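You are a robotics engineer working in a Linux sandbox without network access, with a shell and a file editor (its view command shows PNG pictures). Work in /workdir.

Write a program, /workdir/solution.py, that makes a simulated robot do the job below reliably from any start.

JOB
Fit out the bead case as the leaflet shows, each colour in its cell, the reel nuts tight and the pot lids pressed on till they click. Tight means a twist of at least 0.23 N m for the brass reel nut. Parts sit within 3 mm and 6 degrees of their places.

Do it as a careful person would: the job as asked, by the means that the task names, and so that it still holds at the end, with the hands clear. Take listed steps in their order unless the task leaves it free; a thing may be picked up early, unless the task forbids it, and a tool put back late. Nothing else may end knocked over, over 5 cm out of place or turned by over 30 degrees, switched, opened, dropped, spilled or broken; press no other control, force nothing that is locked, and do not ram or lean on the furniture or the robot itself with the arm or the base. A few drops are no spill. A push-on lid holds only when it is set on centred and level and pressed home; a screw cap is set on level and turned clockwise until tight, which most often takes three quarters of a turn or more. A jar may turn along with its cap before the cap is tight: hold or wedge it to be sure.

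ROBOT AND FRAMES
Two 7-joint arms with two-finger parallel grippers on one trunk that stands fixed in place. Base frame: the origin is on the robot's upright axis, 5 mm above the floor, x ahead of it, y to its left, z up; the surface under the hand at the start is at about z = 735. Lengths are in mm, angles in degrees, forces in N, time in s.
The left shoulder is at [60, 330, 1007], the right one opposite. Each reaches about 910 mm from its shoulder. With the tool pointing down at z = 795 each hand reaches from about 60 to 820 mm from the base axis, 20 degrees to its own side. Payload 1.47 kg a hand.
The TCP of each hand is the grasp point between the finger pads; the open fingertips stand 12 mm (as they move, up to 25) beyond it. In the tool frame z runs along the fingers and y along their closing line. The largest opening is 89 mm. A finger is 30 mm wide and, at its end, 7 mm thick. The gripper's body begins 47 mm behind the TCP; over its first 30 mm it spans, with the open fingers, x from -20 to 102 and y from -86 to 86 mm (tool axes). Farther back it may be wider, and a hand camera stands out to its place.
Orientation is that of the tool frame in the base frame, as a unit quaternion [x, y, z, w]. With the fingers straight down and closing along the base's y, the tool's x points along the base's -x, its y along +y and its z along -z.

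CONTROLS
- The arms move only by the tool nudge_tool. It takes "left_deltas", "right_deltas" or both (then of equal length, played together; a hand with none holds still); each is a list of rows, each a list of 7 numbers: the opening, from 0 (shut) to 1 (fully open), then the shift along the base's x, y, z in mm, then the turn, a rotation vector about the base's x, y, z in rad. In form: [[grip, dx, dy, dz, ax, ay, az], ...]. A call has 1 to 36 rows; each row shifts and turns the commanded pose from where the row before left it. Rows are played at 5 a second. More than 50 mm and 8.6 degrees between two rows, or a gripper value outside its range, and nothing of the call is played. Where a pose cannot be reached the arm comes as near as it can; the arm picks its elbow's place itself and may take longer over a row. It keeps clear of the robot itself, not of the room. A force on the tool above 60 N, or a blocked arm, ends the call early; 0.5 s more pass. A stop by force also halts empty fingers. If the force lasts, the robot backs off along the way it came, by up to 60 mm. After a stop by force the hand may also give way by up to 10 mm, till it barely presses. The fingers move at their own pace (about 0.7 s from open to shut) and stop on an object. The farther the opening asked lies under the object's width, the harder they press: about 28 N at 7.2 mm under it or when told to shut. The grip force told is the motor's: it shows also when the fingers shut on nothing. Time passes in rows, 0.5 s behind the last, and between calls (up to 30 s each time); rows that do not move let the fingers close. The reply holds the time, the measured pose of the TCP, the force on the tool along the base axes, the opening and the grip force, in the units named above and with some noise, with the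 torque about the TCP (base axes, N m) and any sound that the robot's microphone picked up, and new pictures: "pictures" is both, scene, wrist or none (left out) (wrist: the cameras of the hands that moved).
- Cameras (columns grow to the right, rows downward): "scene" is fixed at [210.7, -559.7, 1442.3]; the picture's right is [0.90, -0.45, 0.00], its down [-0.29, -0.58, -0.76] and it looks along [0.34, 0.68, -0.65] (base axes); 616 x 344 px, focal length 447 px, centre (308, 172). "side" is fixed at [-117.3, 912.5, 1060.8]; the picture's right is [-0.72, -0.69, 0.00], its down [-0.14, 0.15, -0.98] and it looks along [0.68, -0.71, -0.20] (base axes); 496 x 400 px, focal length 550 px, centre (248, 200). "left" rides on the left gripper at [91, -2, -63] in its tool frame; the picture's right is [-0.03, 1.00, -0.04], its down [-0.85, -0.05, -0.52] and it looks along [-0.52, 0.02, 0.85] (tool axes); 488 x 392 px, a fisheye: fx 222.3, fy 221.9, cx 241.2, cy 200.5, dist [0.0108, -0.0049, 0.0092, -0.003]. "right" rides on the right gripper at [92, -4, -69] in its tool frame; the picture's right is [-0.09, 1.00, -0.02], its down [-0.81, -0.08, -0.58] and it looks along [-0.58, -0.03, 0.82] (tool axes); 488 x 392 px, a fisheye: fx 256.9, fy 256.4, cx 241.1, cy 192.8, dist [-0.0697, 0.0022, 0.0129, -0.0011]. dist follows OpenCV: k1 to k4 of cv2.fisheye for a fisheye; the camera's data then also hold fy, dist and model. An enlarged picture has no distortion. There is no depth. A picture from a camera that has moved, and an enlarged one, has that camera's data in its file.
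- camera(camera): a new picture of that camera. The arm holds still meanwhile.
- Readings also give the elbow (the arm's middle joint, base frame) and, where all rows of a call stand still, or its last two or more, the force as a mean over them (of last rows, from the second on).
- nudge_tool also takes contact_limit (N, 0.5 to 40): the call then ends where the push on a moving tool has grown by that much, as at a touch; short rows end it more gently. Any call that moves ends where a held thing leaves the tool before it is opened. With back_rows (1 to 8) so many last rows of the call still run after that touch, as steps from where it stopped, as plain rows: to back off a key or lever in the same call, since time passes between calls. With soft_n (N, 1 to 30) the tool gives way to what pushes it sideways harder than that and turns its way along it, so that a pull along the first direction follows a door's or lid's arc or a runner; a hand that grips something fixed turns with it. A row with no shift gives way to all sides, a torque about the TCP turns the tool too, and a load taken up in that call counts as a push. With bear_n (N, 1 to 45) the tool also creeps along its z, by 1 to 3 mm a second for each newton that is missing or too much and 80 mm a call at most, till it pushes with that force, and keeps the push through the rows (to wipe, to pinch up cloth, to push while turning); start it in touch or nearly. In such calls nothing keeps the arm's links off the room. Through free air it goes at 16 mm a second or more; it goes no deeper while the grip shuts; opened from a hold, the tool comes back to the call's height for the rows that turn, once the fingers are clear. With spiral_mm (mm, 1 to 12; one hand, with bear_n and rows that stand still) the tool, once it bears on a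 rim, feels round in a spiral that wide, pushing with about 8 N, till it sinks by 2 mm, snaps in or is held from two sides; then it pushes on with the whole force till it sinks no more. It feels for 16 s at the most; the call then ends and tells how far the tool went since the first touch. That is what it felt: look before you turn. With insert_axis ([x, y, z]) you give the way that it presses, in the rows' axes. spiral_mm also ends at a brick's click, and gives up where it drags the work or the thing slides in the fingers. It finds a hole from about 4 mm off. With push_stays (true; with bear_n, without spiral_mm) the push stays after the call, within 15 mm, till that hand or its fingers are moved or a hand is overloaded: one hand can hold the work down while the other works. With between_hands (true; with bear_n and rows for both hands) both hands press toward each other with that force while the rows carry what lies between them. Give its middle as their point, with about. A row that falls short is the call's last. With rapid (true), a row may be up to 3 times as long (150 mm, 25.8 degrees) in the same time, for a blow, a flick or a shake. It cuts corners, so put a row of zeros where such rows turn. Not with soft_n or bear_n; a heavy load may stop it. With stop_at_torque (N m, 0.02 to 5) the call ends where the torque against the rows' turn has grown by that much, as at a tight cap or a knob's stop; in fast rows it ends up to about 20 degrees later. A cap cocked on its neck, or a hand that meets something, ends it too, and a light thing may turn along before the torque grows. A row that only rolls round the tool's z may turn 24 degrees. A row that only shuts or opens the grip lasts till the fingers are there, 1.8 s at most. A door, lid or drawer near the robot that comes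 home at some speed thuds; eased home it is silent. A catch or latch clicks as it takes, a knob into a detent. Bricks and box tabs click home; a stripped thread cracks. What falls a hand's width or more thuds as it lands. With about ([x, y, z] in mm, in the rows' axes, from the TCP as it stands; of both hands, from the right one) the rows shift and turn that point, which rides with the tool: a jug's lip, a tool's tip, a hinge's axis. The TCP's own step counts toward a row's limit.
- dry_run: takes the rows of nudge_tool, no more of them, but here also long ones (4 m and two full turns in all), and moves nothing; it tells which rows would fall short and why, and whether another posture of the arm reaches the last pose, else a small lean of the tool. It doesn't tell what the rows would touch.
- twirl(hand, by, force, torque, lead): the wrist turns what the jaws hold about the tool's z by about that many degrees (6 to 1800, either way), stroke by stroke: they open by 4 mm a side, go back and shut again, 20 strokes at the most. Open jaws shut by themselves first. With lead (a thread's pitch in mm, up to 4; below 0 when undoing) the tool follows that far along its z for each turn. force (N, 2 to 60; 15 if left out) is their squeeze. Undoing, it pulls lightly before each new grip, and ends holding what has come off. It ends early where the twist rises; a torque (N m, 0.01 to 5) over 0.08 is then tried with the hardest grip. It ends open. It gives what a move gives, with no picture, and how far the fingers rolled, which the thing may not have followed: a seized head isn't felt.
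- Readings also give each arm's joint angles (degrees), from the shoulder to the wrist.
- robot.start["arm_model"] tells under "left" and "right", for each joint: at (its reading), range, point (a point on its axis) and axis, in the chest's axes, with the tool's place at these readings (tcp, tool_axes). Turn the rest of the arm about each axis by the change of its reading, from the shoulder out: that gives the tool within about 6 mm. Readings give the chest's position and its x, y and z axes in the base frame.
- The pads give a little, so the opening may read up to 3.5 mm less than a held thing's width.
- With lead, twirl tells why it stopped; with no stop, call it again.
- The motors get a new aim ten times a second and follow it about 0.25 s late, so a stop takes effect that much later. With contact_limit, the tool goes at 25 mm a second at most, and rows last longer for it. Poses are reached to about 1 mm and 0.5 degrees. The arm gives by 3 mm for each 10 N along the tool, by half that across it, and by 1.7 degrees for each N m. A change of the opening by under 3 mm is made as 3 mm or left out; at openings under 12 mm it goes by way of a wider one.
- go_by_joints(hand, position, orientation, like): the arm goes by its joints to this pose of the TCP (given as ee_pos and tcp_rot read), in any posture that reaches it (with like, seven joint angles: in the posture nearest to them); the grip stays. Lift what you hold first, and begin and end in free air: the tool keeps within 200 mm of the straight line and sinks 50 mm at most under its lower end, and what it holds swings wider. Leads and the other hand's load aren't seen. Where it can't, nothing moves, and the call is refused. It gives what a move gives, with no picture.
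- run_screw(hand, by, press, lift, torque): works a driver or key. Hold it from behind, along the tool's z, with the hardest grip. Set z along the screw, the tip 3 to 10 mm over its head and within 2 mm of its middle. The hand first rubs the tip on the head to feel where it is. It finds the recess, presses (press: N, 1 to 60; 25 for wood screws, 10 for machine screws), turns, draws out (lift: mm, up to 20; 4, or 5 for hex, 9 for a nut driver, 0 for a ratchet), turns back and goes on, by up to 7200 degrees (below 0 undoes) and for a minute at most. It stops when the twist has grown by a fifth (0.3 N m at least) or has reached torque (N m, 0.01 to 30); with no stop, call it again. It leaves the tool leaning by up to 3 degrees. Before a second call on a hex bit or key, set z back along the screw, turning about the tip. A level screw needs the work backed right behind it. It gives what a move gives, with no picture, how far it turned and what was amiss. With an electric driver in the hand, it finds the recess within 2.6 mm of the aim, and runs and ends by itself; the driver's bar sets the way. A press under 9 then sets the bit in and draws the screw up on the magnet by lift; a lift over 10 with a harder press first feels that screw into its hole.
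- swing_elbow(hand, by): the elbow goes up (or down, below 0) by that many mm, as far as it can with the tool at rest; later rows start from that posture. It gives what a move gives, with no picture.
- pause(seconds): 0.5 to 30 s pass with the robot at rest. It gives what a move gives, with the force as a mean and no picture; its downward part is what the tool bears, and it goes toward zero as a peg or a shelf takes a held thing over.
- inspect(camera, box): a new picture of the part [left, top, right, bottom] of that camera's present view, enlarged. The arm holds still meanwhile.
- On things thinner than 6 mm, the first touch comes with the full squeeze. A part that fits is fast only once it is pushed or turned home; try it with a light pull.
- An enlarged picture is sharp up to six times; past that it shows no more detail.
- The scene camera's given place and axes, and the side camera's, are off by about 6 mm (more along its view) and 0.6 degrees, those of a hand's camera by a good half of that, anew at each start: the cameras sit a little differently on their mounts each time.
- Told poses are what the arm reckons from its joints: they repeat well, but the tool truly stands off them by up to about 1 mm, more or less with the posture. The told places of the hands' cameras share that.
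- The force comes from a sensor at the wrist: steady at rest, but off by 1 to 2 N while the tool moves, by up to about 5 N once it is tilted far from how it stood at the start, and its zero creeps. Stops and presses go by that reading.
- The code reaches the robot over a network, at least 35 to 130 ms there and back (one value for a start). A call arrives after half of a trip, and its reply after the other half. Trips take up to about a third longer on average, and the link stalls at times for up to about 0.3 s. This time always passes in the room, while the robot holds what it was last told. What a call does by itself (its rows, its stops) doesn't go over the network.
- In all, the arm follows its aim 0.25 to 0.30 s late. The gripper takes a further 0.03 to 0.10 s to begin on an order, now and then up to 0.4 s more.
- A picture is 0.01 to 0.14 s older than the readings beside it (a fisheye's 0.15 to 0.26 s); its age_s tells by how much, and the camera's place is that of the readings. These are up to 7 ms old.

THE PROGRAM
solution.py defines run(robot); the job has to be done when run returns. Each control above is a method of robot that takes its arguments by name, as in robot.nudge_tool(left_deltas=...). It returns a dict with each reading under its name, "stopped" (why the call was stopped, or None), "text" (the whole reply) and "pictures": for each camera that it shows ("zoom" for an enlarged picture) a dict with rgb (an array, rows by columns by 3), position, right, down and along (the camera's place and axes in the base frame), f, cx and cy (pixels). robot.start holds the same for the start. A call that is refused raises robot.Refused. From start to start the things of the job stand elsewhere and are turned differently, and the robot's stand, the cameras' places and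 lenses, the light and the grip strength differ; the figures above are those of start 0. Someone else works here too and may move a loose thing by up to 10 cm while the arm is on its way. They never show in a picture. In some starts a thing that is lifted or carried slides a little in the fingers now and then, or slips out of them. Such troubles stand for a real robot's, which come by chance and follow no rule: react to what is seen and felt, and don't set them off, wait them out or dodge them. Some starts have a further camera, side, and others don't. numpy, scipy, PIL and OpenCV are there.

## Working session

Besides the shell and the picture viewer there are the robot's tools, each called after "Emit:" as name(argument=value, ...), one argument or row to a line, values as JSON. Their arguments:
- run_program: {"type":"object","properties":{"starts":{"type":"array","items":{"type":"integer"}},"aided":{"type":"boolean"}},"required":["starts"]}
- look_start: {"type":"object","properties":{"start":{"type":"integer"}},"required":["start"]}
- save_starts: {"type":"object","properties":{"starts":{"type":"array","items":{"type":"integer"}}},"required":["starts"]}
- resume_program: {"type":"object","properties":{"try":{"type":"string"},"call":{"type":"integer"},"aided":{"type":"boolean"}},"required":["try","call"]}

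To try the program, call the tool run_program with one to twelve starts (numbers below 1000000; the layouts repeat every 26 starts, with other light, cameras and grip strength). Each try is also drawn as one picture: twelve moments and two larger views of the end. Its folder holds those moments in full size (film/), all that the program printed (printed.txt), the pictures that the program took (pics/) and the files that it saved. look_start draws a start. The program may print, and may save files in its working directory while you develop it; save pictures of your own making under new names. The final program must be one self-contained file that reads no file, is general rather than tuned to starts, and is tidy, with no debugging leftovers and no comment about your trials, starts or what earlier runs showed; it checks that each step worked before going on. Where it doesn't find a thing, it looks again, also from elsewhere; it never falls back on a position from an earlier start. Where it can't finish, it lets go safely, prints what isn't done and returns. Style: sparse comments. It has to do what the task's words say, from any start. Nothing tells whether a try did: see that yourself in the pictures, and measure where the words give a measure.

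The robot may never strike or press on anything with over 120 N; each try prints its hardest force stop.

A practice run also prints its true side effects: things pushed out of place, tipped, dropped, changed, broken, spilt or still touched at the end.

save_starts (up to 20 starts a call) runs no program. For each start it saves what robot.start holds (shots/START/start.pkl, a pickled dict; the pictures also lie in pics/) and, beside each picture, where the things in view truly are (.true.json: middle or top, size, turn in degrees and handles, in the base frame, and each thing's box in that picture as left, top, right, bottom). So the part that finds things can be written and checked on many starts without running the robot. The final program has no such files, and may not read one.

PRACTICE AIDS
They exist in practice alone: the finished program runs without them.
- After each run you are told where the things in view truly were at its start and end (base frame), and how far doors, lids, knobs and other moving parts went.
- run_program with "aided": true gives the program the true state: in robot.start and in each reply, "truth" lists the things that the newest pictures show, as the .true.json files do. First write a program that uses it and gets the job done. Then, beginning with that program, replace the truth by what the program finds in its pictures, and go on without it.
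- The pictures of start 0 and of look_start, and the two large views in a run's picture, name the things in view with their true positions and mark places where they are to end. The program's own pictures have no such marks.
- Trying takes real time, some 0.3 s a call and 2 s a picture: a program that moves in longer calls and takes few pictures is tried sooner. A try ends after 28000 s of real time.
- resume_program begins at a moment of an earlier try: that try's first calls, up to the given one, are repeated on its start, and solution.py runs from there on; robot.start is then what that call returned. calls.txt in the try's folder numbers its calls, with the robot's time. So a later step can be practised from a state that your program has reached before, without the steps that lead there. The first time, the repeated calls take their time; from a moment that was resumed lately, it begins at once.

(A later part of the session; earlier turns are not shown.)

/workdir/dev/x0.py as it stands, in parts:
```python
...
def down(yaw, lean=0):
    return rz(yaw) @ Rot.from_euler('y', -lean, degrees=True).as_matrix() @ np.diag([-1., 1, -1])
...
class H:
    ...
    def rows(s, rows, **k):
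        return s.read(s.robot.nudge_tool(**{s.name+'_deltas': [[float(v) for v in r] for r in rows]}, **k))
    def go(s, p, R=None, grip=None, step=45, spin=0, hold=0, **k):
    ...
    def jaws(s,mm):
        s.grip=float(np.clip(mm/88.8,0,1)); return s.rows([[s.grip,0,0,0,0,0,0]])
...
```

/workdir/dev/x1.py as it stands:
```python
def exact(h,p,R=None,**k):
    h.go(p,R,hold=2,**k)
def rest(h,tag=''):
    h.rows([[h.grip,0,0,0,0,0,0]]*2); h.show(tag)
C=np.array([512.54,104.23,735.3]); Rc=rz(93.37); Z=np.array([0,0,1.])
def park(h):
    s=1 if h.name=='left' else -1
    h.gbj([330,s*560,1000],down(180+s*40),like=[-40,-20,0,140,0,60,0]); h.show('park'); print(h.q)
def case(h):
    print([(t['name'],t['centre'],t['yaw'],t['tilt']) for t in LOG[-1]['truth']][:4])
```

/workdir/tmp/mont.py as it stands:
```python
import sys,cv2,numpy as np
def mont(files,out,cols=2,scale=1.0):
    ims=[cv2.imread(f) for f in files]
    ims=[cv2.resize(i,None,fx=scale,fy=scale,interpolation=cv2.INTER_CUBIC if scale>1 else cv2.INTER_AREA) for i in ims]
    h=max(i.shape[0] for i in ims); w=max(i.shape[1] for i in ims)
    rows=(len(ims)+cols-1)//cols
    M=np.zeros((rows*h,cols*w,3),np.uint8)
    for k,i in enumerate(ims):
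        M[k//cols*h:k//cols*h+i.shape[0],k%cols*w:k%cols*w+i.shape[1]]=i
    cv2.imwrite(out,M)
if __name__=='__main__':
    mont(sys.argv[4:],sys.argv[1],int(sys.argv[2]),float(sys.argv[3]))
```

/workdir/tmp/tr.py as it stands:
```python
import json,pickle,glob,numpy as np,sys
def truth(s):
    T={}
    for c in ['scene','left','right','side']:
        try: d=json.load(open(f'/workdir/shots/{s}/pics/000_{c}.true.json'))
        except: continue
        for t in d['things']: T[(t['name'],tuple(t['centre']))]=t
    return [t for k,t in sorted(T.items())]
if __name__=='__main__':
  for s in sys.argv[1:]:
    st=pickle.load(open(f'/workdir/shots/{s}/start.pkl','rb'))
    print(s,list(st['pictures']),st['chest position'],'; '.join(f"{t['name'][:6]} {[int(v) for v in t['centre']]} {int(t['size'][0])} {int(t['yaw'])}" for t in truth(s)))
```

Emit:
run_program(
  starts=[0,26,52,78,104,130],
  aided=true,
)

```text
start 0: the program ran to its end; ended at 40 s after 40 calls; force stops 0; side effects: none; picture: runs/018_start0/film.png
truly, at the start (base frame, mm): oak bead case middle [513.0, 104.0, 762.0], turned 93.0 degrees; long divider middle [662.0, 92.0, 755.0], turned -56.0 degrees; short divider middle [644.0, -83.0, 755.0], turned -160.0 degrees; short divider middle [658.0, -121.0, 755.0], turned -160.0 degrees; short divider middle [672.0, -160.0, 755.0], turned -160.0 degrees; orange bead pot middle [438.0, 343.0, 762.0], turned -26.0 degrees; green bead pot middle [520.0, -80.0, 762.0], turned 6.0 degrees; yellow bead pot middle [409.0, 526.0, 762.0], turned 175.0 degrees; blue bead pot middle [537.0, 514.0, 762.0], turned -178.0 degrees; purple bead pot middle [706.0, 487.0, 762.0], turned -169.0 degrees; red bead pot middle [655.0, 261.0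, 762.0], turned -27.0 degrees; pink cord reel middle [438.0, -78.0, 752.0], turned 13.0 degrees; teal cord reel middle [585.0, 356.0, 752.0], turned -131.0 degrees; white pot lid middle [652.0, 389.0, 741.0], turned 96.0 degrees; white pot lid middle [338.0, 338.0, 741.0], turned -37.0 degrees; white pot lid middle [516.0, 432.0, 741.0], turned 85.0 degrees
truly, at the end (base frame, mm): oak bead case middle [513.0, 104.0, 762.0], turned 93.0 degrees; long divider middle [662.0, 92.0, 755.0], turned -56.0 degrees; short divider middle [644.0, -83.0, 755.0], turned -160.0 degrees; short divider middle [658.0, -121.0, 755.0], turned -160.0 degrees; short divider middle [672.0, -160.0, 755.0], turned -160.0 degrees; orange bead pot middle [438.0, 343.0, 762.0], turned -26.0 degrees; green bead pot middle [512.0, -85.0, 762.0], turned 7.0 degrees; yellow bead pot middle [409.0, 526.0, 762.0], turned 175.0 degrees; blue bead pot middle [537.0, 514.0, 762.0], turned -178.0 degrees; purple bead pot middle [706.0, 487.0, 762.0], turned -169.0 degrees; red bead pot middle [655.0, 261.0, 762.0], turned -27.0 degrees; pink cord reel middle [427.0, -85.0, 752.0], turned 16.0 degrees; teal cord reel middle [585.0, 356.0, 752.0], turned -131.0 degrees; white pot lid middle [652.0, 389.0, 741.0], turned 96.0 degrees; white pot lid middle [338.0, 338.0, 741.0], turned -37.0 degrees; white pot lid middle [516.0, 432.0, 741.0], turned 85.0 degrees
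pink cord reel [438. -78. 752.]
shut t 7.5 [437.3 -78.3 786.3] [0.34 0.   0.  ] F [0.1 0.  0.2] T [-0.03 -0.01  0.  ] o 42.8 27.5 q7 -146  []
[(6.8, 5.3, 1.1), (6.8, 11.9, 2.5), (6.8, 15.0, 1.7), (6.9, 22.3, 4.1), (7.0, 24.6, 3.7), (7.1, 29.3, 4.0), (7.1, 35.4, 5.7), (7.4, 38.4, 4.8), (13.6, 33.7, 2.7), (13.7, 38.6, 3.6), (13.8, 43.4, 3.3), (13.8, 47.9, 5.0)]
green bead pot [520. -80. 762.]
shut t 27.2 [519.7 -80.2 806.1] [-0.   -0.23  0.23] F [ 0.  -0.1 -0.2] T [-0.01  0.    0.  ] o 39.9 27.5 q7 -152  []
[(5.9, 4.0, 1.0), (5.9, 9.1, 1.1), (5.9, 12.5, 0.6), (5.9, 17.9, 3.3), (5.9, 21.2, 1.7), (6.0, 27.7, 4.8), (6.1, 30.3, 3.1), (6.5, 35.4, 4.6), (6.6, 40.3, 5.1), (6.6, 43.8, 5.1), (6.6, 49.1, 6.8)]

start 26: the program ran to its end; ended at 36 s after 40 calls; force stops 0; side effects: none; picture: runs/018_start26/film.png
truly, at the start (base frame, mm): oak bead case middle [513.0, 104.0, 762.0], turned 93.0 degrees; long divider middle [662.0, 92.0, 755.0], turned -56.0 degrees; short divider middle [644.0, -83.0, 755.0], turned -160.0 degrees; short divider middle [658.0, -121.0, 755.0], turned -160.0 degrees; short divider middle [672.0, -160.0, 755.0], turned -160.0 degrees; orange bead pot middle [438.0, 343.0, 762.0], turned -26.0 degrees; green bead pot middle [520.0, -80.0, 762.0], turned 6.0 degrees; yellow bead pot middle [409.0, 526.0, 762.0], turned 175.0 degrees; blue bead pot middle [537.0, 514.0, 762.0], turned -178.0 degrees; purple bead pot middle [706.0, 487.0, 762.0], turned -169.0 degrees; red bead pot middle [655.0, 261.0, 762.0], turned -27.0 degrees; pink cord reel middle [438.0, -78.0, 752.0], turned 13.0 degrees; teal cord reel middle [585.0, 356.0, 752.0], turned -131.0 degrees; white pot lid middle [652.0, 389.0, 741.0], turned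 96.0 degrees; white pot lid middle [338.0, 338.0, 741.0], turned -37.0 degrees; white pot lid middle [516.0, 432.0, 741.0], turned 85.0 degrees
truly, at the end (base frame, mm): oak bead case middle [513.0, 104.0, 762.0], turned 93.0 degrees; long divider middle [662.0, 92.0, 755.0], turned -56.0 degrees; short divider middle [644.0, -83.0, 755.0], turned -160.0 degrees; short divider middle [658.0, -121.0, 755.0], turned -160.0 degrees; short divider middle [672.0, -160.0, 755.0], turned -160.0 degrees; orange bead pot middle [438.0, 343.0, 762.0], turned -26.0 degrees; green bead pot middle [511.0, -84.0, 762.0], turned 7.0 degrees; yellow bead pot middle [409.0, 526.0, 762.0], turned 175.0 degrees; blue bead pot middle [537.0, 514.0, 762.0], turned -178.0 degrees; purple bead pot middle [706.0, 487.0, 762.0], turned -169.0 degrees; red bead pot middle [655.0, 261.0, 762.0], turned -27.0 degrees; pink cord reel middle [432.0, -82.0, 752.0], turned 15.0 degrees; teal cord reel middle [585.0, 356.0, 752.0], turned -131.0 degrees; white pot lid middle [652.0, 389.0, 741.0], turned 96.0 degrees; white pot lid middle [338.0, 338.0, 741.0], turned -37.0 degrees; white pot lid middle [516.0, 432.0, 741.0], turned 85.0 degrees
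pink cord reel [438. -78. 752.]
shut t 6.9 [437.2 -78.5 787.2] [0.46 0.   0.  ] F [ 0.1 -0.4  0.1] T [0.04 0.   0.01] o 42.8 27.9 q7 -147  []
[(5.8, 5.4, 0.9), (5.8, 11.4, 2.6), (5.9, 15.4, 1.6), (6.9, 18.2, 3.0), (9.3, 18.8, 1.8), (10.7, 21.7, 1.9), (14.9, 19.2, 0.4), (16.2, 18.4, 1.9), (20.7, 19.1, 0.8), (23.9, 19.4, 0.2), (25.2, 21.5, 0.9), (29.8, 19.0, 0.6)]
green bead pot [520. -80. 762.]
shut t 24.6 [519.2 -80.2 806. ] [-0.    0.23 -0.11] F [-0.1  0.   0.1] T [ 0.   -0.01  0.01] o 40.0 27.9 q7 -153  []
[(6.0, 4.4, 0.7), (6.1, 8.7, 1.7), (6.1, 13.4, 0.8), (6.1, 18.6, 3.6), (6.3, 22.9, 4.2), (7.3, 24.6, 1.9), (7.7, 29.8, 5.1), (8.2, 32.1, 4.1), (8.5, 36.1, 4.4), (8.5, 41.3, 6.4), (8.7, 45.6, 5.8)]

start 52: the program ran to its end; ended at 38 s after 40 calls; force stops 0; side effects: none; picture: runs/018_start52/film.png
truly, at the start (base frame, mm): oak bead case middle [513.0, 104.0, 762.0], turned 93.0 degrees; long divider middle [662.0, 92.0, 755.0], turned -56.0 degrees; short divider middle [644.0, -83.0, 755.0], turned -160.0 degrees; short divider middle [658.0, -121.0, 755.0], turned -160.0 degrees; short divider middle [672.0, -160.0, 755.0], turned -160.0 degrees; orange bead pot middle [438.0, 343.0, 762.0], turned -26.0 degrees; green bead pot middle [520.0, -80.0, 762.0], turned 6.0 degrees; yellow bead pot middle [409.0, 526.0, 762.0], turned 175.0 degrees; blue bead pot middle [537.0, 514.0, 762.0], turned -178.0 degrees; purple bead pot middle [706.0, 487.0, 762.0], turned -169.0 degrees; red bead pot middle [655.0, 261.0, 762.0], turned -27.0 degrees; pink cord reel middle [438.0, -78.0, 752.0], turned 13.0 degrees; teal cord reel middle [585.0, 356.0, 752.0], turned -131.0 degrees; white pot lid middle [652.0, 389.0, 741.0], turned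 96.0 degrees; white pot lid middle [338.0, 338.0, 741.0], turned -37.0 degrees; white pot lid middle [516.0, 432.0, 741.0], turned 85.0 degrees
truly, at the end (base frame, mm): oak bead case middle [513.0, 104.0, 762.0], turned 93.0 degrees; long divider middle [662.0, 92.0, 755.0], turned -56.0 degrees; short divider middle [644.0, -83.0, 755.0], turned -160.0 degrees; short divider middle [658.0, -121.0, 755.0], turned -160.0 degrees; short divider middle [672.0, -160.0, 755.0], turned -160.0 degrees; orange bead pot middle [438.0, 343.0, 762.0], turned -26.0 degrees; green bead pot middle [509.0, -85.0, 762.0], turned 6.0 degrees; yellow bead pot middle [409.0, 526.0, 762.0], turned 175.0 degrees; blue bead pot middle [537.0, 514.0, 762.0], turned -178.0 degrees; purple bead pot middle [706.0, 487.0, 762.0], turned -169.0 degrees; red bead pot middle [655.0, 261.0, 762.0], turned -27.0 degrees; pink cord reel middle [431.0, -83.0, 752.0], turned 15.0 degrees; teal cord reel middle [585.0, 356.0, 752.0], turned -131.0 degrees; white pot lid middle [652.0, 389.0, 741.0], turned 96.0 degrees; white pot lid middle [338.0, 338.0, 741.0], turned -37.0 degrees; white pot lid middle [516.0, 432.0, 741.0], turned 85.0 degrees
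pink cord reel [438. -78. 752.]
shut t 6.9 [438.  -78.4 786.1] [-0.   -0.23  0.34] F [ 0.  -0.1  0.1] T [0.   0.   0.01] o 42.4 28.3 q7 -137  []
[(6.9, 5.4, 0.7), (6.9, 11.8, 1.6), (6.9, 15.7, 1.3), (7.2, 22.3, 3.9), (9.0, 23.4, 2.8), (10.1, 25.7, 2.6), (13.6, 22.9, 0.2), (16.2, 25.4, 1.4), (19.0, 25.9, 1.3), (22.3, 25.2, 1.0), (24.6, 25.5, 0.6), (29.2, 24.4, 0.3)]
green bead pot [520. -80. 762.]
shut t 26.2 [519.4 -79.3 806. ] [ 0.11 -0.11  0.34] F [-0.1  0.4  0.1] T [-0.08 -0.02  0.01] o 40.0 27.4 q7 -141  []
[(6.1, 5.2, 1.1), (6.2, 10.2, 1.7), (6.2, 15.1, 2.7), (6.2, 19.1, 3.0), (6.3, 23.9, 3.8), (6.3, 29.0, 4.9), (7.6, 31.1, 4.3), (8.0, 35.6, 5.1), (8.3, 37.7, 3.6), (8.4, 43.6, 6.2), (8.6, 47.8, 5.1)]

start 78: the program ran to its end; ended at 41 s after 42 calls; force stops 0; side effects: none; picture: runs/018_start78/film.png
truly, at the start (base frame, mm): oak bead case middle [513.0, 104.0, 762.0], turned 93.0 degrees; long divider middle [662.0, 92.0, 755.0], turned -56.0 degrees; short divider middle [644.0, -83.0, 755.0], turned -160.0 degrees; short divider middle [658.0, -121.0, 755.0], turned -160.0 degrees; short divider middle [672.0, -160.0, 755.0], turned -160.0 degrees; orange bead pot middle [438.0, 343.0, 762.0], turned -26.0 degrees; green bead pot middle [520.0, -80.0, 762.0], turned 6.0 degrees; yellow bead pot middle [409.0, 526.0, 762.0], turned 175.0 degrees; blue bead pot middle [537.0, 514.0, 762.0], turned -178.0 degrees; purple bead pot middle [706.0, 487.0, 762.0], turned -169.0 degrees; red bead pot middle [655.0, 261.0, 762.0], turned -27.0 degrees; pink cord reel middle [438.0, -78.0, 752.0], turned 13.0 degrees; teal cord reel middle [585.0, 356.0, 752.0], turned -131.0 degrees; white pot lid middle [652.0, 389.0, 741.0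], turned 96.0 degrees; white pot lid middle [338.0, 338.0, 741.0], turned -37.0 degrees; white pot lid middle [516.0, 432.0, 741.0], turned 85.0 degrees
truly, at the end (base frame, mm): oak bead case middle [513.0, 104.0, 762.0], turned 93.0 degrees; long divider middle [662.0, 92.0, 755.0], turned -56.0 degrees; short divider middle [644.0, -83.0, 755.0], turned -160.0 degrees; short divider middle [658.0, -121.0, 755.0], turned -160.0 degrees; short divider middle [672.0, -160.0, 755.0], turned -160.0 degrees; orange bead pot middle [438.0, 343.0, 762.0], turned -26.0 degrees; green bead pot middle [511.0, -87.0, 762.0], turned 6.0 degrees; yellow bead pot middle [409.0, 526.0, 762.0], turned 175.0 degrees; blue bead pot middle [537.0, 514.0, 762.0], turned -178.0 degrees; purple bead pot middle [706.0, 487.0, 762.0], turned -169.0 degrees; red bead pot middle [655.0, 261.0, 762.0], turned -27.0 degrees; pink cord reel middle [429.0, -84.0, 752.0], turned 15.0 degrees; teal cord reel middle [585.0, 356.0, 752.0], turned -131.0 degrees; white pot lid middle [652.0, 389.0, 741.0], turned 96.0 degrees; white pot lid middle [338.0, 338.0, 741.0], turned -37.0 degrees; white pot lid middle [516.0, 432.0, 741.0], turned 85.0 degrees
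pink cord reel [438. -78. 752.]
shut t 7.3 [438.5 -78.3 786.8] [0.   0.23 0.34] F [ 0.5 -0.2 -0.1] T [0.03 0.07 0.  ] o 42.8 27.4 q7 -145  []
[(6.2, 5.0, 0.7), (6.2, 10.5, 0.5), (6.2, 16.0, 1.3), (6.2, 21.3, 3.6), (6.1, 26.5, 3.8), (6.2, 31.9, 4.7), (7.0, 34.3, 3.3), (8.4, 37.3, 3.2), (13.0, 31.7, 0.6), (13.0, 39.7, 4.6), (17.9, 34.5, 1.8), (23.7, 28.1, 1.1), (23.7, 36.0, 3.6), (26.6, 37.2, 2.8)]
green bead pot [520. -80. 762.]
shut t 28.8 [520.2 -79.8 805.8] [0.46 0.11 0.34] F [ 0.5 -0.3 -0.3] T [ 0.03  0.07 -0.01] o 40.0 28.0 q7 -150  []
[(6.3, 4.7, 0.6), (6.3, 9.1, 1.5), (6.3, 13.4, 0.8), (6.3, 17.7, 2.3), (6.3, 22.2, 3.2), (6.3, 26.9, 4.6), (6.4, 32.5, 5.6), (6.5, 35.5, 5.0), (6.6, 40.6, 6.8), (6.7, 44.2, 5.7), (7.8, 46.7, 5.2)]

start 104: the program ran to its end; ended at 39 s after 40 calls; force stops 0; side effects: none; picture: runs/018_start104/film.png
truly, at the start (base frame, mm): oak bead case middle [513.0, 104.0, 762.0], turned 93.0 degrees; long divider middle [662.0, 93.0, 755.0], turned -56.0 degrees; short divider middle [644.0, -83.0, 755.0], turned -160.0 degrees; short divider middle [658.0, -121.0, 755.0], turned -160.0 degrees; short divider middle [672.0, -160.0, 755.0], turned -160.0 degrees; orange bead pot middle [438.0, 343.0, 762.0], turned -26.0 degrees; green bead pot middle [520.0, -80.0, 762.0], turned 6.0 degrees; yellow bead pot middle [409.0, 526.0, 762.0], turned 175.0 degrees; blue bead pot middle [537.0, 514.0, 762.0], turned -178.0 degrees; purple bead pot middle [706.0, 487.0, 762.0], turned -169.0 degrees; red bead pot middle [655.0, 261.0, 762.0], turned -27.0 degrees; pink cord reel middle [438.0, -77.0, 752.0], turned 13.0 degrees; teal cord reel middle [585.0, 356.0, 752.0], turned -131.0 degrees; white pot lid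 middle [651.0, 389.0, 741.0], turned 96.0 degrees; white pot lid middle [338.0, 338.0, 741.0], turned -37.0 degrees; white pot lid middle [516.0, 433.0, 741.0], turned 85.0 degrees
truly, at the end (base frame, mm): oak bead case middle [513.0, 104.0, 762.0], turned 93.0 degrees; long divider middle [662.0, 93.0, 755.0], turned -56.0 degrees; short divider middle [644.0, -83.0, 755.0], turned -160.0 degrees; short divider middle [658.0, -121.0, 755.0], turned -160.0 degrees; short divider middle [672.0, -160.0, 755.0], turned -160.0 degrees; orange bead pot middle [438.0, 343.0, 762.0], turned -26.0 degrees; green bead pot middle [511.0, -85.0, 762.0], turned 7.0 degrees; yellow bead pot middle [409.0, 526.0, 762.0], turned 175.0 degrees; blue bead pot middle [537.0, 514.0, 762.0], turned -178.0 degrees; purple bead pot middle [706.0, 487.0, 762.0], turned -169.0 degrees; red bead pot middle [655.0, 261.0, 762.0], turned -27.0 degrees; pink cord reel middle [431.0, -82.0, 752.0], turned 15.0 degrees; teal cord reel middle [585.0, 356.0, 752.0], turned -131.0 degrees; white pot lid middle [651.0, 389.0, 741.0], turned 96.0 degrees; white pot lid middle [338.0, 338.0, 741.0], turned -37.0 degrees; white pot lid middle [516.0, 433.0, 741.0], turned 85.0 degrees
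pink cord reel [438. -77. 752.]
shut t 7.2 [438.7 -76.5 786.8] [ 0.   -0.11  0.  ] F [0.1 0.  0.2] T [0.03 0.03 0.  ] o 42.4 28.0 q7 -135  []
[(6.2, 5.5, 0.7), (6.2, 11.7, 1.2), (6.3, 16.5, 2.0), (6.3, 22.8, 3.6), (7.4, 25.1, 3.0), (9.6, 27.6, 2.4), (12.2, 27.6, 1.3), (12.5, 33.5, 4.1), (17.7, 27.6, 0.9), (21.5, 24.3, 2.4), (25.7, 25.4, 0.2), (29.8, 23.6, 0.6)]
green bead pot [520. -80. 762.]
shut t 26.4 [520.  -80.  805.3] [ 0.34 -0.11 -0.11] F [-0.1  0.1  0.1] T [-0.01  0.    0.  ] o 40.0 27.5 q7 -140  []
[(6.7, 4.6, 0.5), (6.6, 9.1, 1.1), (6.6, 14.2, 1.4), (6.7, 17.7, 0.5), (6.9, 23.3, 3.0), (7.0, 28.6, 4.1), (7.0, 33.4, 5.1), (7.5, 35.2, 2.7), (7.7, 40.4, 4.7), (7.9, 44.4, 3.5), (8.0, 49.7, 4.7)]

start 130: the program ran to its end; ended at 41 s after 42 calls; force stops 0; side effects: none; picture: runs/018_start130/film.png
truly, at the start (base frame, mm): oak bead case middle [513.0, 104.0, 762.0], turned 93.0 degrees; long divider middle [662.0, 92.0, 755.0], turned -56.0 degrees; short divider middle [644.0, -83.0, 755.0], turned -160.0 degrees; short divider middle [658.0, -121.0, 755.0], turned -160.0 degrees; short divider middle [672.0, -160.0, 755.0], turned -160.0 degrees; orange bead pot middle [438.0, 343.0, 762.0], turned -26.0 degrees; green bead pot middle [520.0, -80.0, 762.0], turned 6.0 degrees; yellow bead pot middle [409.0, 526.0, 762.0], turned 175.0 degrees; blue bead pot middle [537.0, 514.0, 762.0], turned -178.0 degrees; purple bead pot middle [706.0, 487.0, 762.0], turned -169.0 degrees; red bead pot middle [655.0, 261.0, 762.0], turned -27.0 degrees; pink cord reel middle [438.0, -78.0, 752.0], turned 13.0 degrees; teal cord reel middle [585.0, 356.0, 752.0], turned -131.0 degrees; white pot lid middle [652.0, 389.0, 741.0],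 turned 96.0 degrees; white pot lid middle [338.0, 338.0, 741.0], turned -37.0 degrees; white pot lid middle [516.0, 432.0, 741.0], turned 85.0 degrees
truly, at the end (base frame, mm): oak bead case middle [513.0, 104.0, 762.0], turned 93.0 degrees; long divider middle [662.0, 92.0, 755.0], turned -56.0 degrees; short divider middle [644.0, -83.0, 755.0], turned -160.0 degrees; short divider middle [658.0, -121.0, 755.0], turned -160.0 degrees; short divider middle [672.0, -160.0, 755.0], turned -160.0 degrees; orange bead pot middle [438.0, 343.0, 762.0], turned -26.0 degrees; green bead pot middle [510.0, -82.0, 762.0], turned 7.0 degrees; yellow bead pot middle [409.0, 526.0, 762.0], turned 175.0 degrees; blue bead pot middle [537.0, 514.0, 762.0], turned -178.0 degrees; purple bead pot middle [706.0, 487.0, 762.0], turned -169.0 degrees; red bead pot middle [655.0, 261.0, 762.0], turned -27.0 degrees; pink cord reel middle [429.0, -83.0, 752.0], turned 14.0 degrees; teal cord reel middle [585.0, 356.0, 752.0], turned -131.0 degrees; white pot lid middle [652.0, 389.0, 741.0], turned 96.0 degrees; white pot lid middle [338.0, 338.0, 741.0], turned -37.0 degrees; white pot lid middle [516.0, 432.0, 741.0], turned 85.0 degrees
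pink cord reel [438. -78. 752.]
shut t 6.9 [438.8 -77.2 787.5] [-0.11 -0.   -0.11] F [-0.4 -0.1  2.5] T [-0.07  0.05  0.  ] o 42.2 27.5 q7 -142  []
[(5.5, 6.0, 0.4), (5.4, 10.3, 0.7), (5.6, 17.1, 1.8), (5.6, 21.9, 2.9), (5.7, 28.0, 4.5), (5.8, 33.3, 6.1), (7.4, 34.6, 4.1), (12.9, 28.4, 0.7), (13.0, 34.5, 2.8), (13.1, 41.6, 5.7), (18.6, 35.5, 2.4), (19.1, 39.6, 2.6), (26.3, 30.0, 1.7), (26.4, 36.2, 1.9)]
green bead pot [520. -80. 762.]
shut t 28.2 [520.  -79.  805.7] [-0.11  0.11 -0.11] F [ 0.  -0.1  0.4] T [-0.01 -0.04  0.  ] o 39.9 27.7 q7 -148  []
[(6.3, 4.8, 0.9), (6.3, 8.4, 0.4), (6.3, 14.5, 3.2), (6.3, 18.4, 1.7), (6.2, 22.6, 3.3), (6.3, 27.2, 3.6), (6.4, 31.4, 3.8), (6.5, 36.5, 5.7), (6.5, 40.7, 6.3), (6.6, 44.1, 5.0), (7.5, 46.1, 4.8)]
```

```bash
cd /workdir && python tmp/tr.py 0 1 2 3 4 5 6 7 8 9 10 11 | cut -c1-620; python tmp/mont.py tmp/a.png 3 0.8 $(for s in 0 1 2 3 4 5 6 7 8 9 10 11; do echo shots/$s/pics/000_scene.png; done)
```

```text
0 ['scene', 'right', 'left', 'side'] [0.2, -0.0, 1007.0] blue b [537, 514, 762] 44 -178; green  [520, -80, 762] 44 6; long d [662, 92, 755] 229 -56; oak be [513, 104, 762] 240 93; orange [438, 343, 762] 44 -26; pink c [438, -78, 752] 44 13; purple [706, 487, 762] 44 -169; red be [655, 261, 762] 44 -27; short  [644, -83, 755] 116 -160; short  [658, -121, 755] 116 -160; short  [672, -160, 755] 116 -160; teal c [585, 356, 752] 44 -131; white  [338, 338, 741] 46 -37; white  [516, 432, 741] 46 85; white  [652, 389, 741] 46 96; yellow [409, 526, 762] 44 175
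1 ['scene', 'right', 'left', 'side'] [-0.0, -0.1, 1007.0] blue b [351, 475, 769] 43 -70; green  [664, -264, 769] 43 -49; long d [720, 82, 757] 222 -83; oak be [568, 140, 769] 233 -61; orange [567, 393, 769] 43 -130; pink c [405, 152, 759] 43 -152; purple [496, 275, 769] 43 77; red be [416, 241, 769] 43 94; short  [753, -89, 762] 113 -151; short  [772, -123, 762] 113 -151; short  [791, -158, 762] 113 -151; teal c [653, 496, 759] 43 158; white  [408, 334, 748] 44 121; white  [478, 473, 748] 44 -66; white  [682, 302, 748] 44 -133; yellow [529, -189, 769] 43 21
2 ['scene', 'right', 'left', 'side'] [-0.1, -0.0, 1007.1] blue b [607, 337, 774] 47 -2; green  [371, 72, 774] 47 50; long d [635, 82, 767] 243 -79; oak be [508, 30, 775] 254 -81; orange [528, 272, 774] 47 -51; pink c [737, -79, 764] 47 -53; purple [300, 424, 774] 47 121; red be [727, 68, 774] 47 100; short  [649, -141, 767] 123 -163; short  [662, -183, 767] 123 -163; short  [674, -224, 767] 123 -163; teal c [416, 241, 764] 47 -50; white  [337, 241, 752] 49 -99; white  [430, 422, 752] 49 121; white  [726, 351, 752] 49 77; yellow [435, 323, 774] 47 -56
3 ['scene', 'right', 'left', 'side'] [0.1, 0.0, 1007.1] blue b [709, 60, 760] 45 -139; green  [733, -26, 760] 45 135; long d [666, -218, 748] 237 -105; oak be [527, -192, 760] 248 -118; orange [632, 94, 760] 45 57; pink c [489, 6, 750] 45 -77; purple [702, 192, 760] 45 3; red be [382, -454, 760] 45 -133; short  [572, -471, 753] 120 157; short  [588, -432, 753] 120 157; short  [605, -393, 753] 120 157; teal c [500, 106, 750] 45 41; white  [367, -157, 738] 47 86; white  [431, 247, 738] 47 34; white  [595, 195, 738] 47 -126; yellow [528, -549, 760] 45 -104
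4 ['scene', 'right', 'left', 'side'] [-0.0, 0.0, 1007.0] blue b [417, 151, 761] 48 108; green  [540, 343, 761] 48 169; long d [693, 56, 753] 249 -91; oak be [501, -44, 761] 260 -100; orange [539, -228, 761] 48 -17; pink c [531, -338, 750] 48 -124; purple [748, 165, 761] 48 68; red be [631, 325, 761] 48 80; short  [637, -259, 753] 126 -149; short  [659, -298, 753] 126 -149; short  [682, -336, 753] 126 -149; teal c [759, -79, 750] 48 -65; white  [584, 124, 738] 50 -66; white  [616, 206, 738] 50 74; white  [726, -192, 738] 50 -171; yellow [759, 80, 761] 48 -61
5 ['scene', 'right', 'left', 'side'] [-0.1, 0.1, 1007.1] blue b [503, 269, 770] 43 -109; green  [789, 3, 770] 43 -170; long d [711, -81, 763] 226 -93; oak be [600, -57, 770] 237 -99; orange [469, -106, 770] 43 -13; pink c [481, -391, 760] 43 18; purple [526, 99, 770] 43 104; red be [609, 258, 770] 43 173; short  [672, -321, 763] 114 173; short  [677, -281, 763] 114 -7; short  [682, -241, 763] 114 173; teal c [485, 44, 760] 43 -173; white  [493, 167, 749] 45 -44; white  [656, 218, 749] 45 76; white  [667, 143, 749] 45 10; yellow [423, 207, 770] 43 37
6 ['scene', 'right', 'left', 'side'] [0.0, -0.0, 1007.0] blue b [848, 122, 764] 47 -9; green  [558, 153, 764] 47 161; long d [733, -55, 757] 248 -113; oak be [581, -71, 765] 259 -120; orange [688, 310, 764] 47 -112; pink c [745, 220, 754] 47 -50; purple [558, 301, 764] 47 168; red be [741, -208, 764] 47 53; short  [598, -404, 752] 125 136; short  [650, -353, 757] 125 128; short  [685, -326, 757] 125 128; teal c [347, -368, 754] 47 -54; white  [447, -10, 741] 50 -127; white  [476, 276, 741] 50 -138; white  [483, 62, 741] 50 85; yellow [675, 143, 764] 47 -3
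7 ['scene', 'right', 'left', 'side'] [-0.0, -0.1, 1007.1] blue b [819, 214, 760] 43 -106; green  [784, 149, 760] 43 -35; long d [754, -4, 753] 227 -93; oak be [611, -85, 761] 237 -104; orange [493, 154, 760] 43 140; pink c [725, 153, 751] 43 95; purple [717, -345, 760] 43 173; red be [626, 321, 760] 43 -11; short  [759, -249, 753] 115 173; short  [764, -209, 753] 115 173; short  [769, -169, 753] 115 173; teal c [476, -54, 751] 43 -2; white  [450, -272, 740] 45 125; white  [467, 337, 740] 45 79; white  [554, 311, 740] 45 -118; yellow [554, 211, 760] 43 64
8 ['scene', 'right', 'left', 'side'] [0.0, -0.0, 1007.0] blue b [716, 383, 756] 43 -59; green  [511, 300, 756] 43 92; long d [777, -35, 750] 223 -104; oak be [651, 4, 757] 234 -89; orange [549, 95, 756] 43 91; pink c [547, -102, 747] 43 -38; purple [840, -73, 756] 43 42; red be [747, -381, 756] 43 14; short  [724, -261, 750] 113 174; short  [728, -221, 750] 113 174; short  [732, -181, 750] 113 173; teal c [704, 192, 747] 43 121; white  [734, 247, 736] 45 -177; white  [869, 406, 736] 45 -31; white  [875, 155, 736] 45 -147; yellow [628, 245, 756] 43 -174
9 ['scene', 'right', 'left', 'side'] [0.0, 0.1, 1007.0] blue b [711, 174, 771] 47 -105; green  [520, -264, 771] 47 80; long d [670, -46, 763] 248 -80; oak be [523, -18, 771] 259 -101; orange [705, 395, 771] 47 -126; pink c [753, 303, 760] 47 19; purple [489, 295, 771] 47 -5; red be [484, 171, 771] 47 -2; short  [623, -214, 763] 125 -154; short  [642, -254, 763] 125 -154; short  [662, -294, 763] 125 -154; teal c [643, 252, 760] 47 -29; white  [383, 131, 748] 50 139; white  [432, -305, 748] 50 20; white  [463, -215, 748] 50 48; yellow [428, 54, 771] 47 -171
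10 ['scene', 'right', 'left', 'side'] [-0.2, 0.0, 1007.0] blue b [587, 547, 766] 44 -87; green  [478, 47, 766] 44 -40; long d [727, 201, 759] 228 -82; oak be [602, 157, 767] 239 -96; orange [806, 267, 766] 44 -142; pink c [537, 325, 756] 44 -19; purple [742, 406, 766] 44 107; red be [868, -91, 766] 44 -138; short  [667, -107, 759] 116 152; short  [687, -71, 759] 116 152; short  [706, -35, 759] 116 152; teal c [450, 353, 756] 44 20; white  [388, 424, 745] 46 -100; white  [456, 232, 745] 46 -27; white  [724, 541, 745] 46 -143; yellow [549, 439, 766] 44 -70
11 ['scene', 'right', 'left', 'side'] [-0.2, 0.0, 1007.1] blue b [661, 310, 776] 43 -72; green  [625, 365, 776] 43 -155; long d [683, 107, 769] 226 -69; oak be [527, 81, 776] 236 -99; orange [477, 405, 776] 43 5; pink c [402, 264, 766] 43 -154; purple [502, -179, 776] 43 88; red be [521, 329, 776] 43 -162; short  [690, -71, 769] 114 -173; short  [695, -111, 769] 114 -173; short  [700, -151, 769] 114 -173; teal c [342, 426, 766] 43 -99; white  [393, 30, 755] 45 -179; white  [414, 360, 755] 45 -108; white  [680, 499, 755] 45 -14; yellow [724, -225, 776] 43 -18
```

View /workdir/tmp/a.png

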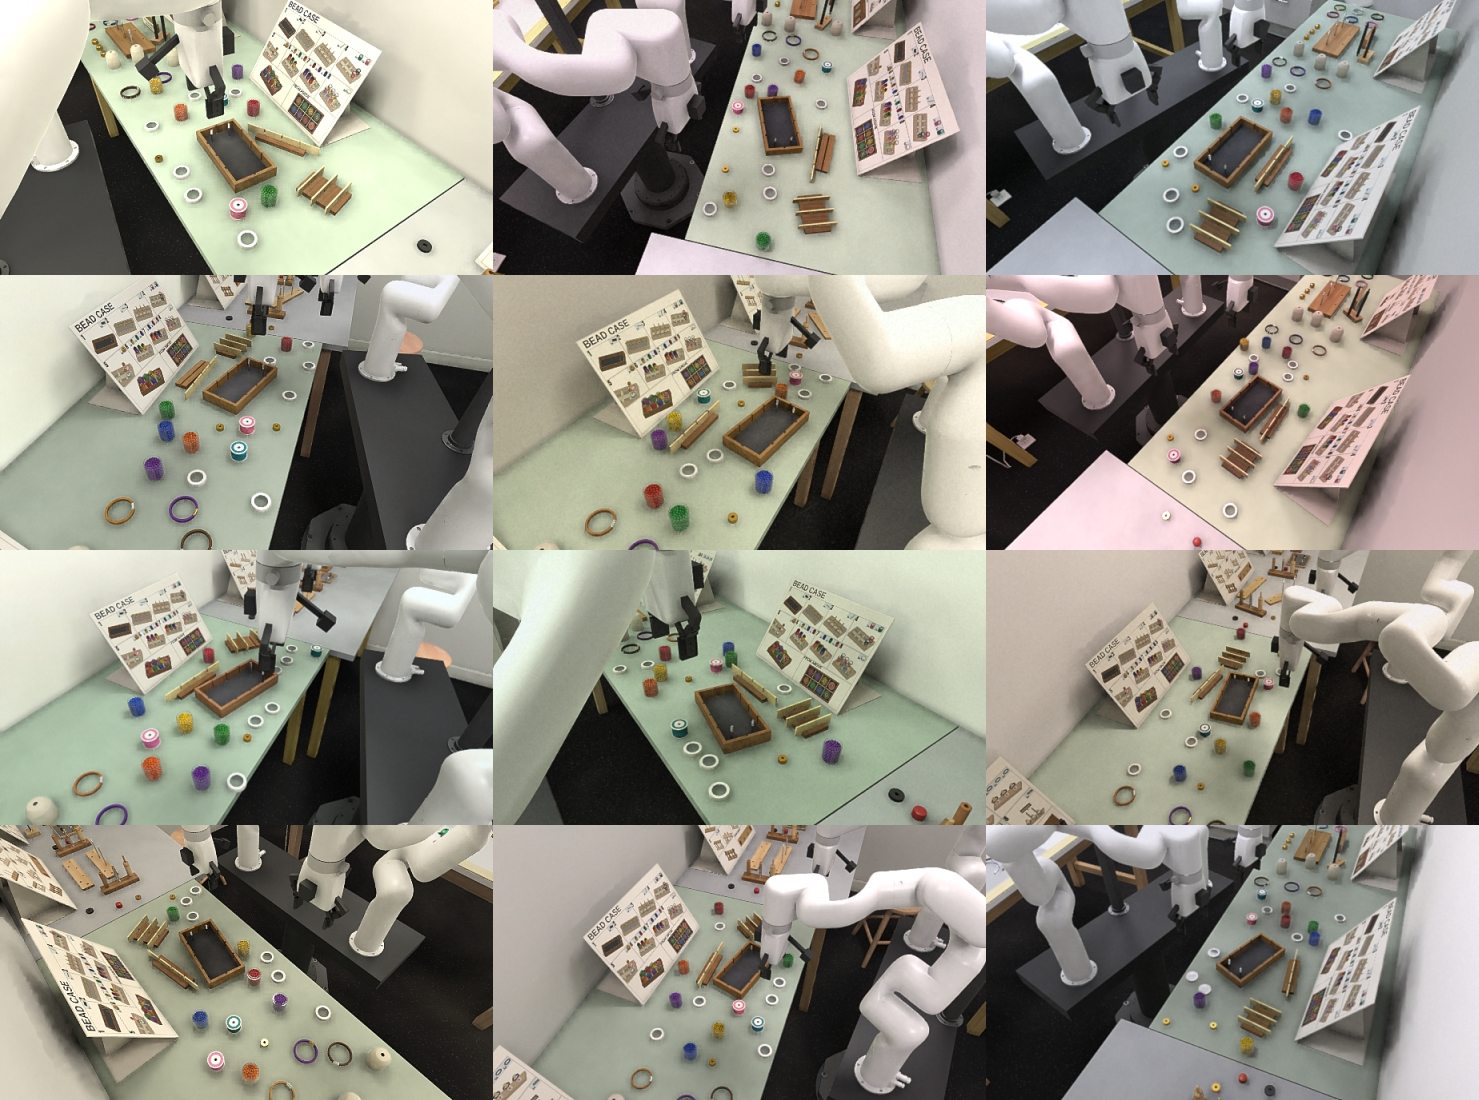

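```bash
cd /workdir && cat dev/a2.py dev/a4.py | cut -c1-260; python - <<'E'
import pickle,numpy as np
np.set_printoptions(precision=2,suppress=True,linewidth=200)
for s in [0,1,2,3,4,5,6,7,8,9,10,11,26,27,52,53]:
    st=pickle.load(open(f'shots/{s}/start.pkl','rb'))
    print(s,st['left_ee_pos'],st['left_joint angles'],st['right_ee_pos'],st['right_joint angles'],st['left_opening'],st['right_opening'])
print(st['arm_model']['right'])
E
```

```text
import sys; sys.path.insert(0,'dev')
from v0 import *
run='005_start26'; fix=np.load(f'tmp/fix_{run}.npy')
L=[l for l in pickle.load(open(f'runs/{run}/log.pkl','rb')) if l['tag']=='case']
V=[View(l['pic'],fix) for l in L]
def mosaic(vs,c,R,w,h,res):
    M=None
    for v in vs:
        o=v.ortho(c,R,w,h,res); m=cv2.erode((o.sum(-1)>0).astype(np.uint8),np.ones((5,5)))>0
        if M is None: M=np.zeros_like(o);N=np.zeros(o.shape[:2])
        M+=o*m[...,None];N+=m
    return M/np.maximum(N,1)[...,None]
R=rz(93)
for z in np.arange(768,774,0.5):
    Ms=[mosaic(V[6*k:6*k+6],[513,104,z],R,130,73,0.25) for k in range(4)]
    G=[cv2.GaussianBlur(np.log(m[...,0]+10),(0,0),1)-cv2.GaussianBlur(np.log(m[...,0]+10),(0,0),4) for m in Ms]
    G=[np.clip(g,-.2,.2) for g in G]
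    print(z,sum((G[i]*G[j]).sum() for i in range(4) for j in range(i)).round(),end='; ')
z=float(sys.argv[1])
Ms=[mosaic(V[6*k:6*k+6],[513,104,z],R,130,70,0.2) for k in (1,3)]
for M in Ms:
    for x in range(-130,131,10): cv2.line(M,(int((x+130)*5),0),(int((x+130)*5),14 if x%50==0 else 7),(0,0,255)); cv2.line(M,(int((x+130)*5),345),(int((x+130)*5),355),(0,255,255))
    for y in range(-70,71,10): cv2.line(M,(0,int((y+70)*5)),(14 if y%50==0 else 7,int((y+70)*5)),(0,0,255))
tile(Ms,1,'tmp/a.png')
import sys; sys.path.insert(0,'dev')
from v0 import *
fix=np.load(f'tmp/fix_005_start26.npy')
L=[l for l in pickle.load(open('runs/006_start26/log.pkl','rb')) if l['tag']]
V=[View(l['pic'],fix) for l in L]
k=1984/1935
def px(x,y):
    x*=k;y*=k; i=int(y//488)*4+int(x//496); return V[i],np.array([x%496,y%488])
def tri(*pts):
    A=np.zeros((3,3));B=np.zeros(3)
    for p in pts:
        v,u=px(*p); d=v.ray(u); d/=np.linalg.norm(d); M=np.eye(3)-np.outer(d,d); A+=M;B+=M@v.pos
    return np.linalg.solve(A,B)
def pl(p,z): v,u=px(*p); return v.plane(u,z)
def wall(p,c,n): v,u=px(*p); d=v.ray(u); return v.pos+d*((c-v.pos)@n)/(d@n)
def cyl(p,c,r):
    v,u=px(*p); d=v.ray(u); o=(v.pos-c)[:2]; t=min(np.roots([d[:2]@d[:2],2*o@d[:2],o@o-r*r]).real); return (v.pos+d*t)[2]
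N=tri((1331,1328),(386,1556)); print('nut',N,[np.linalg.norm(pl(p,N[2])-N).round(2) for p in [(1255,1325),(1408,1320),(1328,1382),(1304,1328),(1358,1326),(1308,1324),(1354,1324),(303,1555),(385,1629)]], 'foot',cyl((1325,1214),N,10.3))
C=tri((757,1550),(1559,1191)) ; C2=tri((752,1798),(1559,1191)); print('lid',C,C2)
for c,ps in ((pl((757,1550),745.9),[(683,1552),(833,1545),(650,1550),(863,1535),(755,1605),(760,1495),(760,1480),(752,1622)]),):
    P=np.array([pl(p,745.9) for p in ps]); c=(P[4]+P[5])/2; print(c,np.linalg.norm(P-c,axis=1),cyl((760,1435),c,22.8))
D=np.array([662,92,755.]);u=rz(-56)[:,0];n=rz(-56)[:,1]
top=pl((1180,1316-600),769.6); 
T=np.array([pl(p,769.6) for p in [(484,1335),(484,1361),(958,1233),(958,1258),(665,1296),(753,1275)]]); print('long top',(T-D)@n,(T-D)@u)
c=T[0]; print('slot',[(round((wall(p,c,n)-D)@u,2),round(wall(p,c,n)[2],2)) for p in [(663,1153),(707,1145),(682,1268),(731,1260),(1655,617),(1640,614),(1662,620),(1758,718)]])
D=np.array([644,-83,755.]);u=rz(20)[:,0];n=rz(20)[:,1]
T=np.array([pl(p,769.6) for p in [(0,845),(0,873),(759,773),(757,794)]]); print('short top',(T-D)@n,(T-D)@u); c=T[0]
print('slot',[(round((wall(p,c,n)-D)@u,2),round(wall(p,c,n)[2],2)) for p in [(192,728),(236,726),(100,690),(672,638),(686,646),(577,680)]])
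for z in (749,750,751): print(z,[((pl(p,z)-D)@np.array([u,n]).T).round(1) for p in [(577,680),(580,598),(0,580),(0,695)]])
# pot
L=[l for l in pickle.load(open('runs/005_start26/log.pkl','rb')) if l['tag']=='pot']
ims=[]
for i in (2,7,12,11,17,10):
    v=View(L[i]['pic'],fix); im=v.rgb.astype(np.uint8).copy()
    for r,z in ((22,735.3),(22,779.5),(20.8,788)):
        for p in v.project(ring([520,-80,z],r,24)): cv2.circle(im,tuple(p.round().astype(int)),1,(255,0,0),-1)
    ims.append(im[30:-30,30:-30])
tile(ims,3,'tmp/a.png')
0 [503.7, 416.0, 1070.2] [89.4, -47.0, -68.2, 102.6, -43.2, 96.6, -156.6] [389.1, -45.5, 1074.7] [36.7, -8.6, 3.8, 108.6, 0.6, 80.0, -139.5] 88.8 88.8
1 [403.0, 227.6, 1043.1] [69.7, -33.7, -41.0, 126.4, -21.6, 80.9, -142.6] [424.4, -184.9, 1063.5] [65.6, -21.9, -36.3, 118.1, -12.9, 80.1, -146.4] 88.8 88.8
2 [434.4, 159.9, 1026.6] [39.3, -13.3, -13.4, 120.7, -3.2, 72.4, -152.8] [454.0, -222.7, 1075.2] [91.2, -32.8, -57.5, 112.0, -27.3, 87.4, -140.3] 88.8 88.8
3 [462.5, 9.8, 1081.9] [27.6, 7.5, 11.9, 89.2, -1.5, 83.5, -140.4] [290.6, -262.5, 1006.2] [54.2, -55.9, -25.8, 148.3, -21.2, 85.1, -139.1] 88.8 88.8
4 [493.7, -30.1, 996.7] [29.2, 17.8, 12.5, 89.7, -4.0, 73.1, -137.7] [460.3, -446.2, 985.7] [-61.9, -14.7, 42.1, 125.0, 10.7, 66.4, 155.0] 88.8 88.8
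5 [452.9, 94.9, 999.3] [24.4, -3.4, 6.3, 115.4, 0.4, 68.0, -149.5] [390.8, -247.6, 1046.1] [63.2, -36.0, -37.1, 128.6, -20.9, 82.0, -145.2] 88.8 88.8
6 [426.9, 178.3, 1075.1] [73.2, -22.5, -41.4, 115.1, -14.8, 82.4, -144.0] [403.0, -227.0, 1075.3] [64.6, -30.8, -36.2, 121.3, -17.6, 84.7, -145.9] 88.8 88.8
7 [424.1, 185.6, 1004.9] [73.1, -23.9, -44.5, 126.9, -17.4, 71.5, -143.1] [416.0, -202.9, 1077.3] [91.2, -38.4, -51.0, 116.7, -28.8, 89.8, -132.7] 88.9 88.9
8 [452.8, 98.3, 1008.5] [30.3, -4.2, 0.3, 114.8, -0.1, 69.1, -149.4] [406.0, -222.5, 1063.9] [64.7, -30.0, -36.6, 122.7, -17.5, 82.5, -145.7] 88.9 88.9
9 [378.3, 267.6, 1070.3] [46.4, -34.4, -25.7, 127.4, -14.3, 84.5, -153.8] [450.3, -106.2, 998.1] [30.6, -4.8, -0.8, 117.1, -0.1, 67.7, -150.1] 88.9 88.9
10 [433.8, 311.6, 1023.7] [-63.2, -37.1, 51.5, 126.1, 28.6, 80.4, 156.6] [452.5, -96.0, 1050.9] [26.6, -4.5, 4.0, 108.1, 0.3, 76.3, -149.5] 89.0 89.0
11 [412.4, 210.7, 1023.1] [91.8, -43.6, -54.4, 126.0, -34.4, 84.2, -129.6] [446.8, -121.4, 1051.1] [44.9, -8.1, -15.4, 111.6, -2.1, 76.2, -149.7] 88.8 88.8
26 [476.8, 341.0, 1052.4] [-63.6, -22.0, 52.2, 115.2, 17.6, 79.2, 163.1] [387.8, -53.4, 1066.7] [41.1, -9.8, -0.9, 111.1, -0.1, 78.7, -139.7] 88.7 88.7
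27 [433.2, 163.3, 1006.1] [50.3, -14.3, -23.9, 124.1, -6.1, 69.2, -150.7] [373.5, -117.1, 1080.9] [53.3, -20.1, -15.7, 117.5, -5.4, 81.9, -140.7] 88.9 88.9
52 [449.7, 395.2, 1017.8] [-71.2, -28.1, 51.4, 124.0, 22.3, 75.5, 150.8] [509.5, -36.0, 1022.5] [7.5, 13.1, 29.3, 93.3, -6.7, 75.3, -142.2] 88.8 88.8
53 [452.6, 282.5, 1001.8] [87.2, -44.2, -61.8, 124.5, -38.4, 82.2, -140.0] [427.0, -177.0, 1054.0] [65.8, -20.4, -36.5, 118.6, -12.1, 78.3, -146.5] 88.9 88.9
{'at': [65.8, -20.36, -36.46, 118.64, -12.11, 78.26, -146.47], 'range': [[-175.0, 175.0], [-116.0, 118.0], [-175.0, 175.0], [-3.0, 181.0], [-175.0, 175.0], [-95.0, 178.0], [-175.0, 175.0]], 'point': [[60.0, -330.0, 0.0], [60.0, -330.0, 0.0], [18.2, -423.0, 274.7], [62.9, -399.7, 289.4], [364.0, -219.1, 293.8], [364.0, -219.1, 293.8], [427.3, -177.0, 196.7]], 'axis': [[0.0, 0.0, 1.0], [-0.9121, 0.4099, 0.0], [-0.1426, -0.3174, 0.9375], [-0.5053, 0.8378, 0.2068], [0.8153, 0.542, -0.2037], [-0.5534, 0.8329, 0.0014], [-0.0011, 0.001, -1.0]], 'slides': [False, False, False, False, False, False, False], 'tcp': [427.1, -176.8, 47.0], 'tool_axes': [[-1.0, -0.0012, 0.0011], [-0.0012, 1.0, 0.001], [-0.0011, 0.001, -1.0]]}
```

```bash
cd /workdir && cat > dev/e16.py <<'E'
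def main(robot):
    R=H(robot,'right'); L=H(robot,'left'); park(L); park(R)
    def pr(t): print(t,R.p,Rot.from_matrix(R.R@np.diag([-1.,1,-1])).as_euler('ZYX',degrees=True))
    R.go([550,0,900],down(180),hold=2); pr('start')
    for i in range(12): R.rows([[1,.25,0,0,0,0,0]]); pr('x+.25')
    for i in range(12): R.rows([[1,-.25,0,0,0,0,0]]); pr('x-.25')
    for i in range(4): R.rows([[1,0,0,20,0,0,0]]); R.rows([[1,0,0,-20,0,0,0]]); pr('updown')
    for i in range(4): R.rows([[1,0,0,20,0,0,0]]+[[1,0,0,-4,0,0,0]]*5); pr('updown slow')
    a=np.radians(23.5)
    for i in range(4): R.rows([[1,0,0,0,0,0,a]]*5); R.rows([[1,0,0,0,0,0,-a]]*5); pr('roll')
    for i in range(4): R.rows([[1,0,0,0,0,0,a]]*5); R.jaws(30); R.rows([[R.grip,0,0,0,0,0,-a]]*5); R.jaws(89); pr('roll+jaws')
    for i in range(4): R.rows([[1,0,0,0,0,0,0]]*2); pr('hold')
    for i in range(4): R.rows([[1,40,20,0,0,0,0]]*3); R.rows([[1,-40,-20,0,0,0,0]]*3); pr('far')
    for i in range(4): R.rows([[1,0,0,0,0,0,0]]*2); pr('hold')
    for i in range(4): R.rows([[1,40,20,0,0,0,0]]*3+[[1,-40,-20,0,0,0,0]]*3); pr('far1')
    for i in range(2): R.rows([[1,0,0,0,0,0,0]]*2); pr('hold')
    for i in range(6): R.rows([[1,0,0,-1,0,0,0]]*5,contact_limit=2); pr('guard')
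E
cat dev/x0.py dev/x1.py dev/e16.py > solution.py
```

```text
(no output)
```

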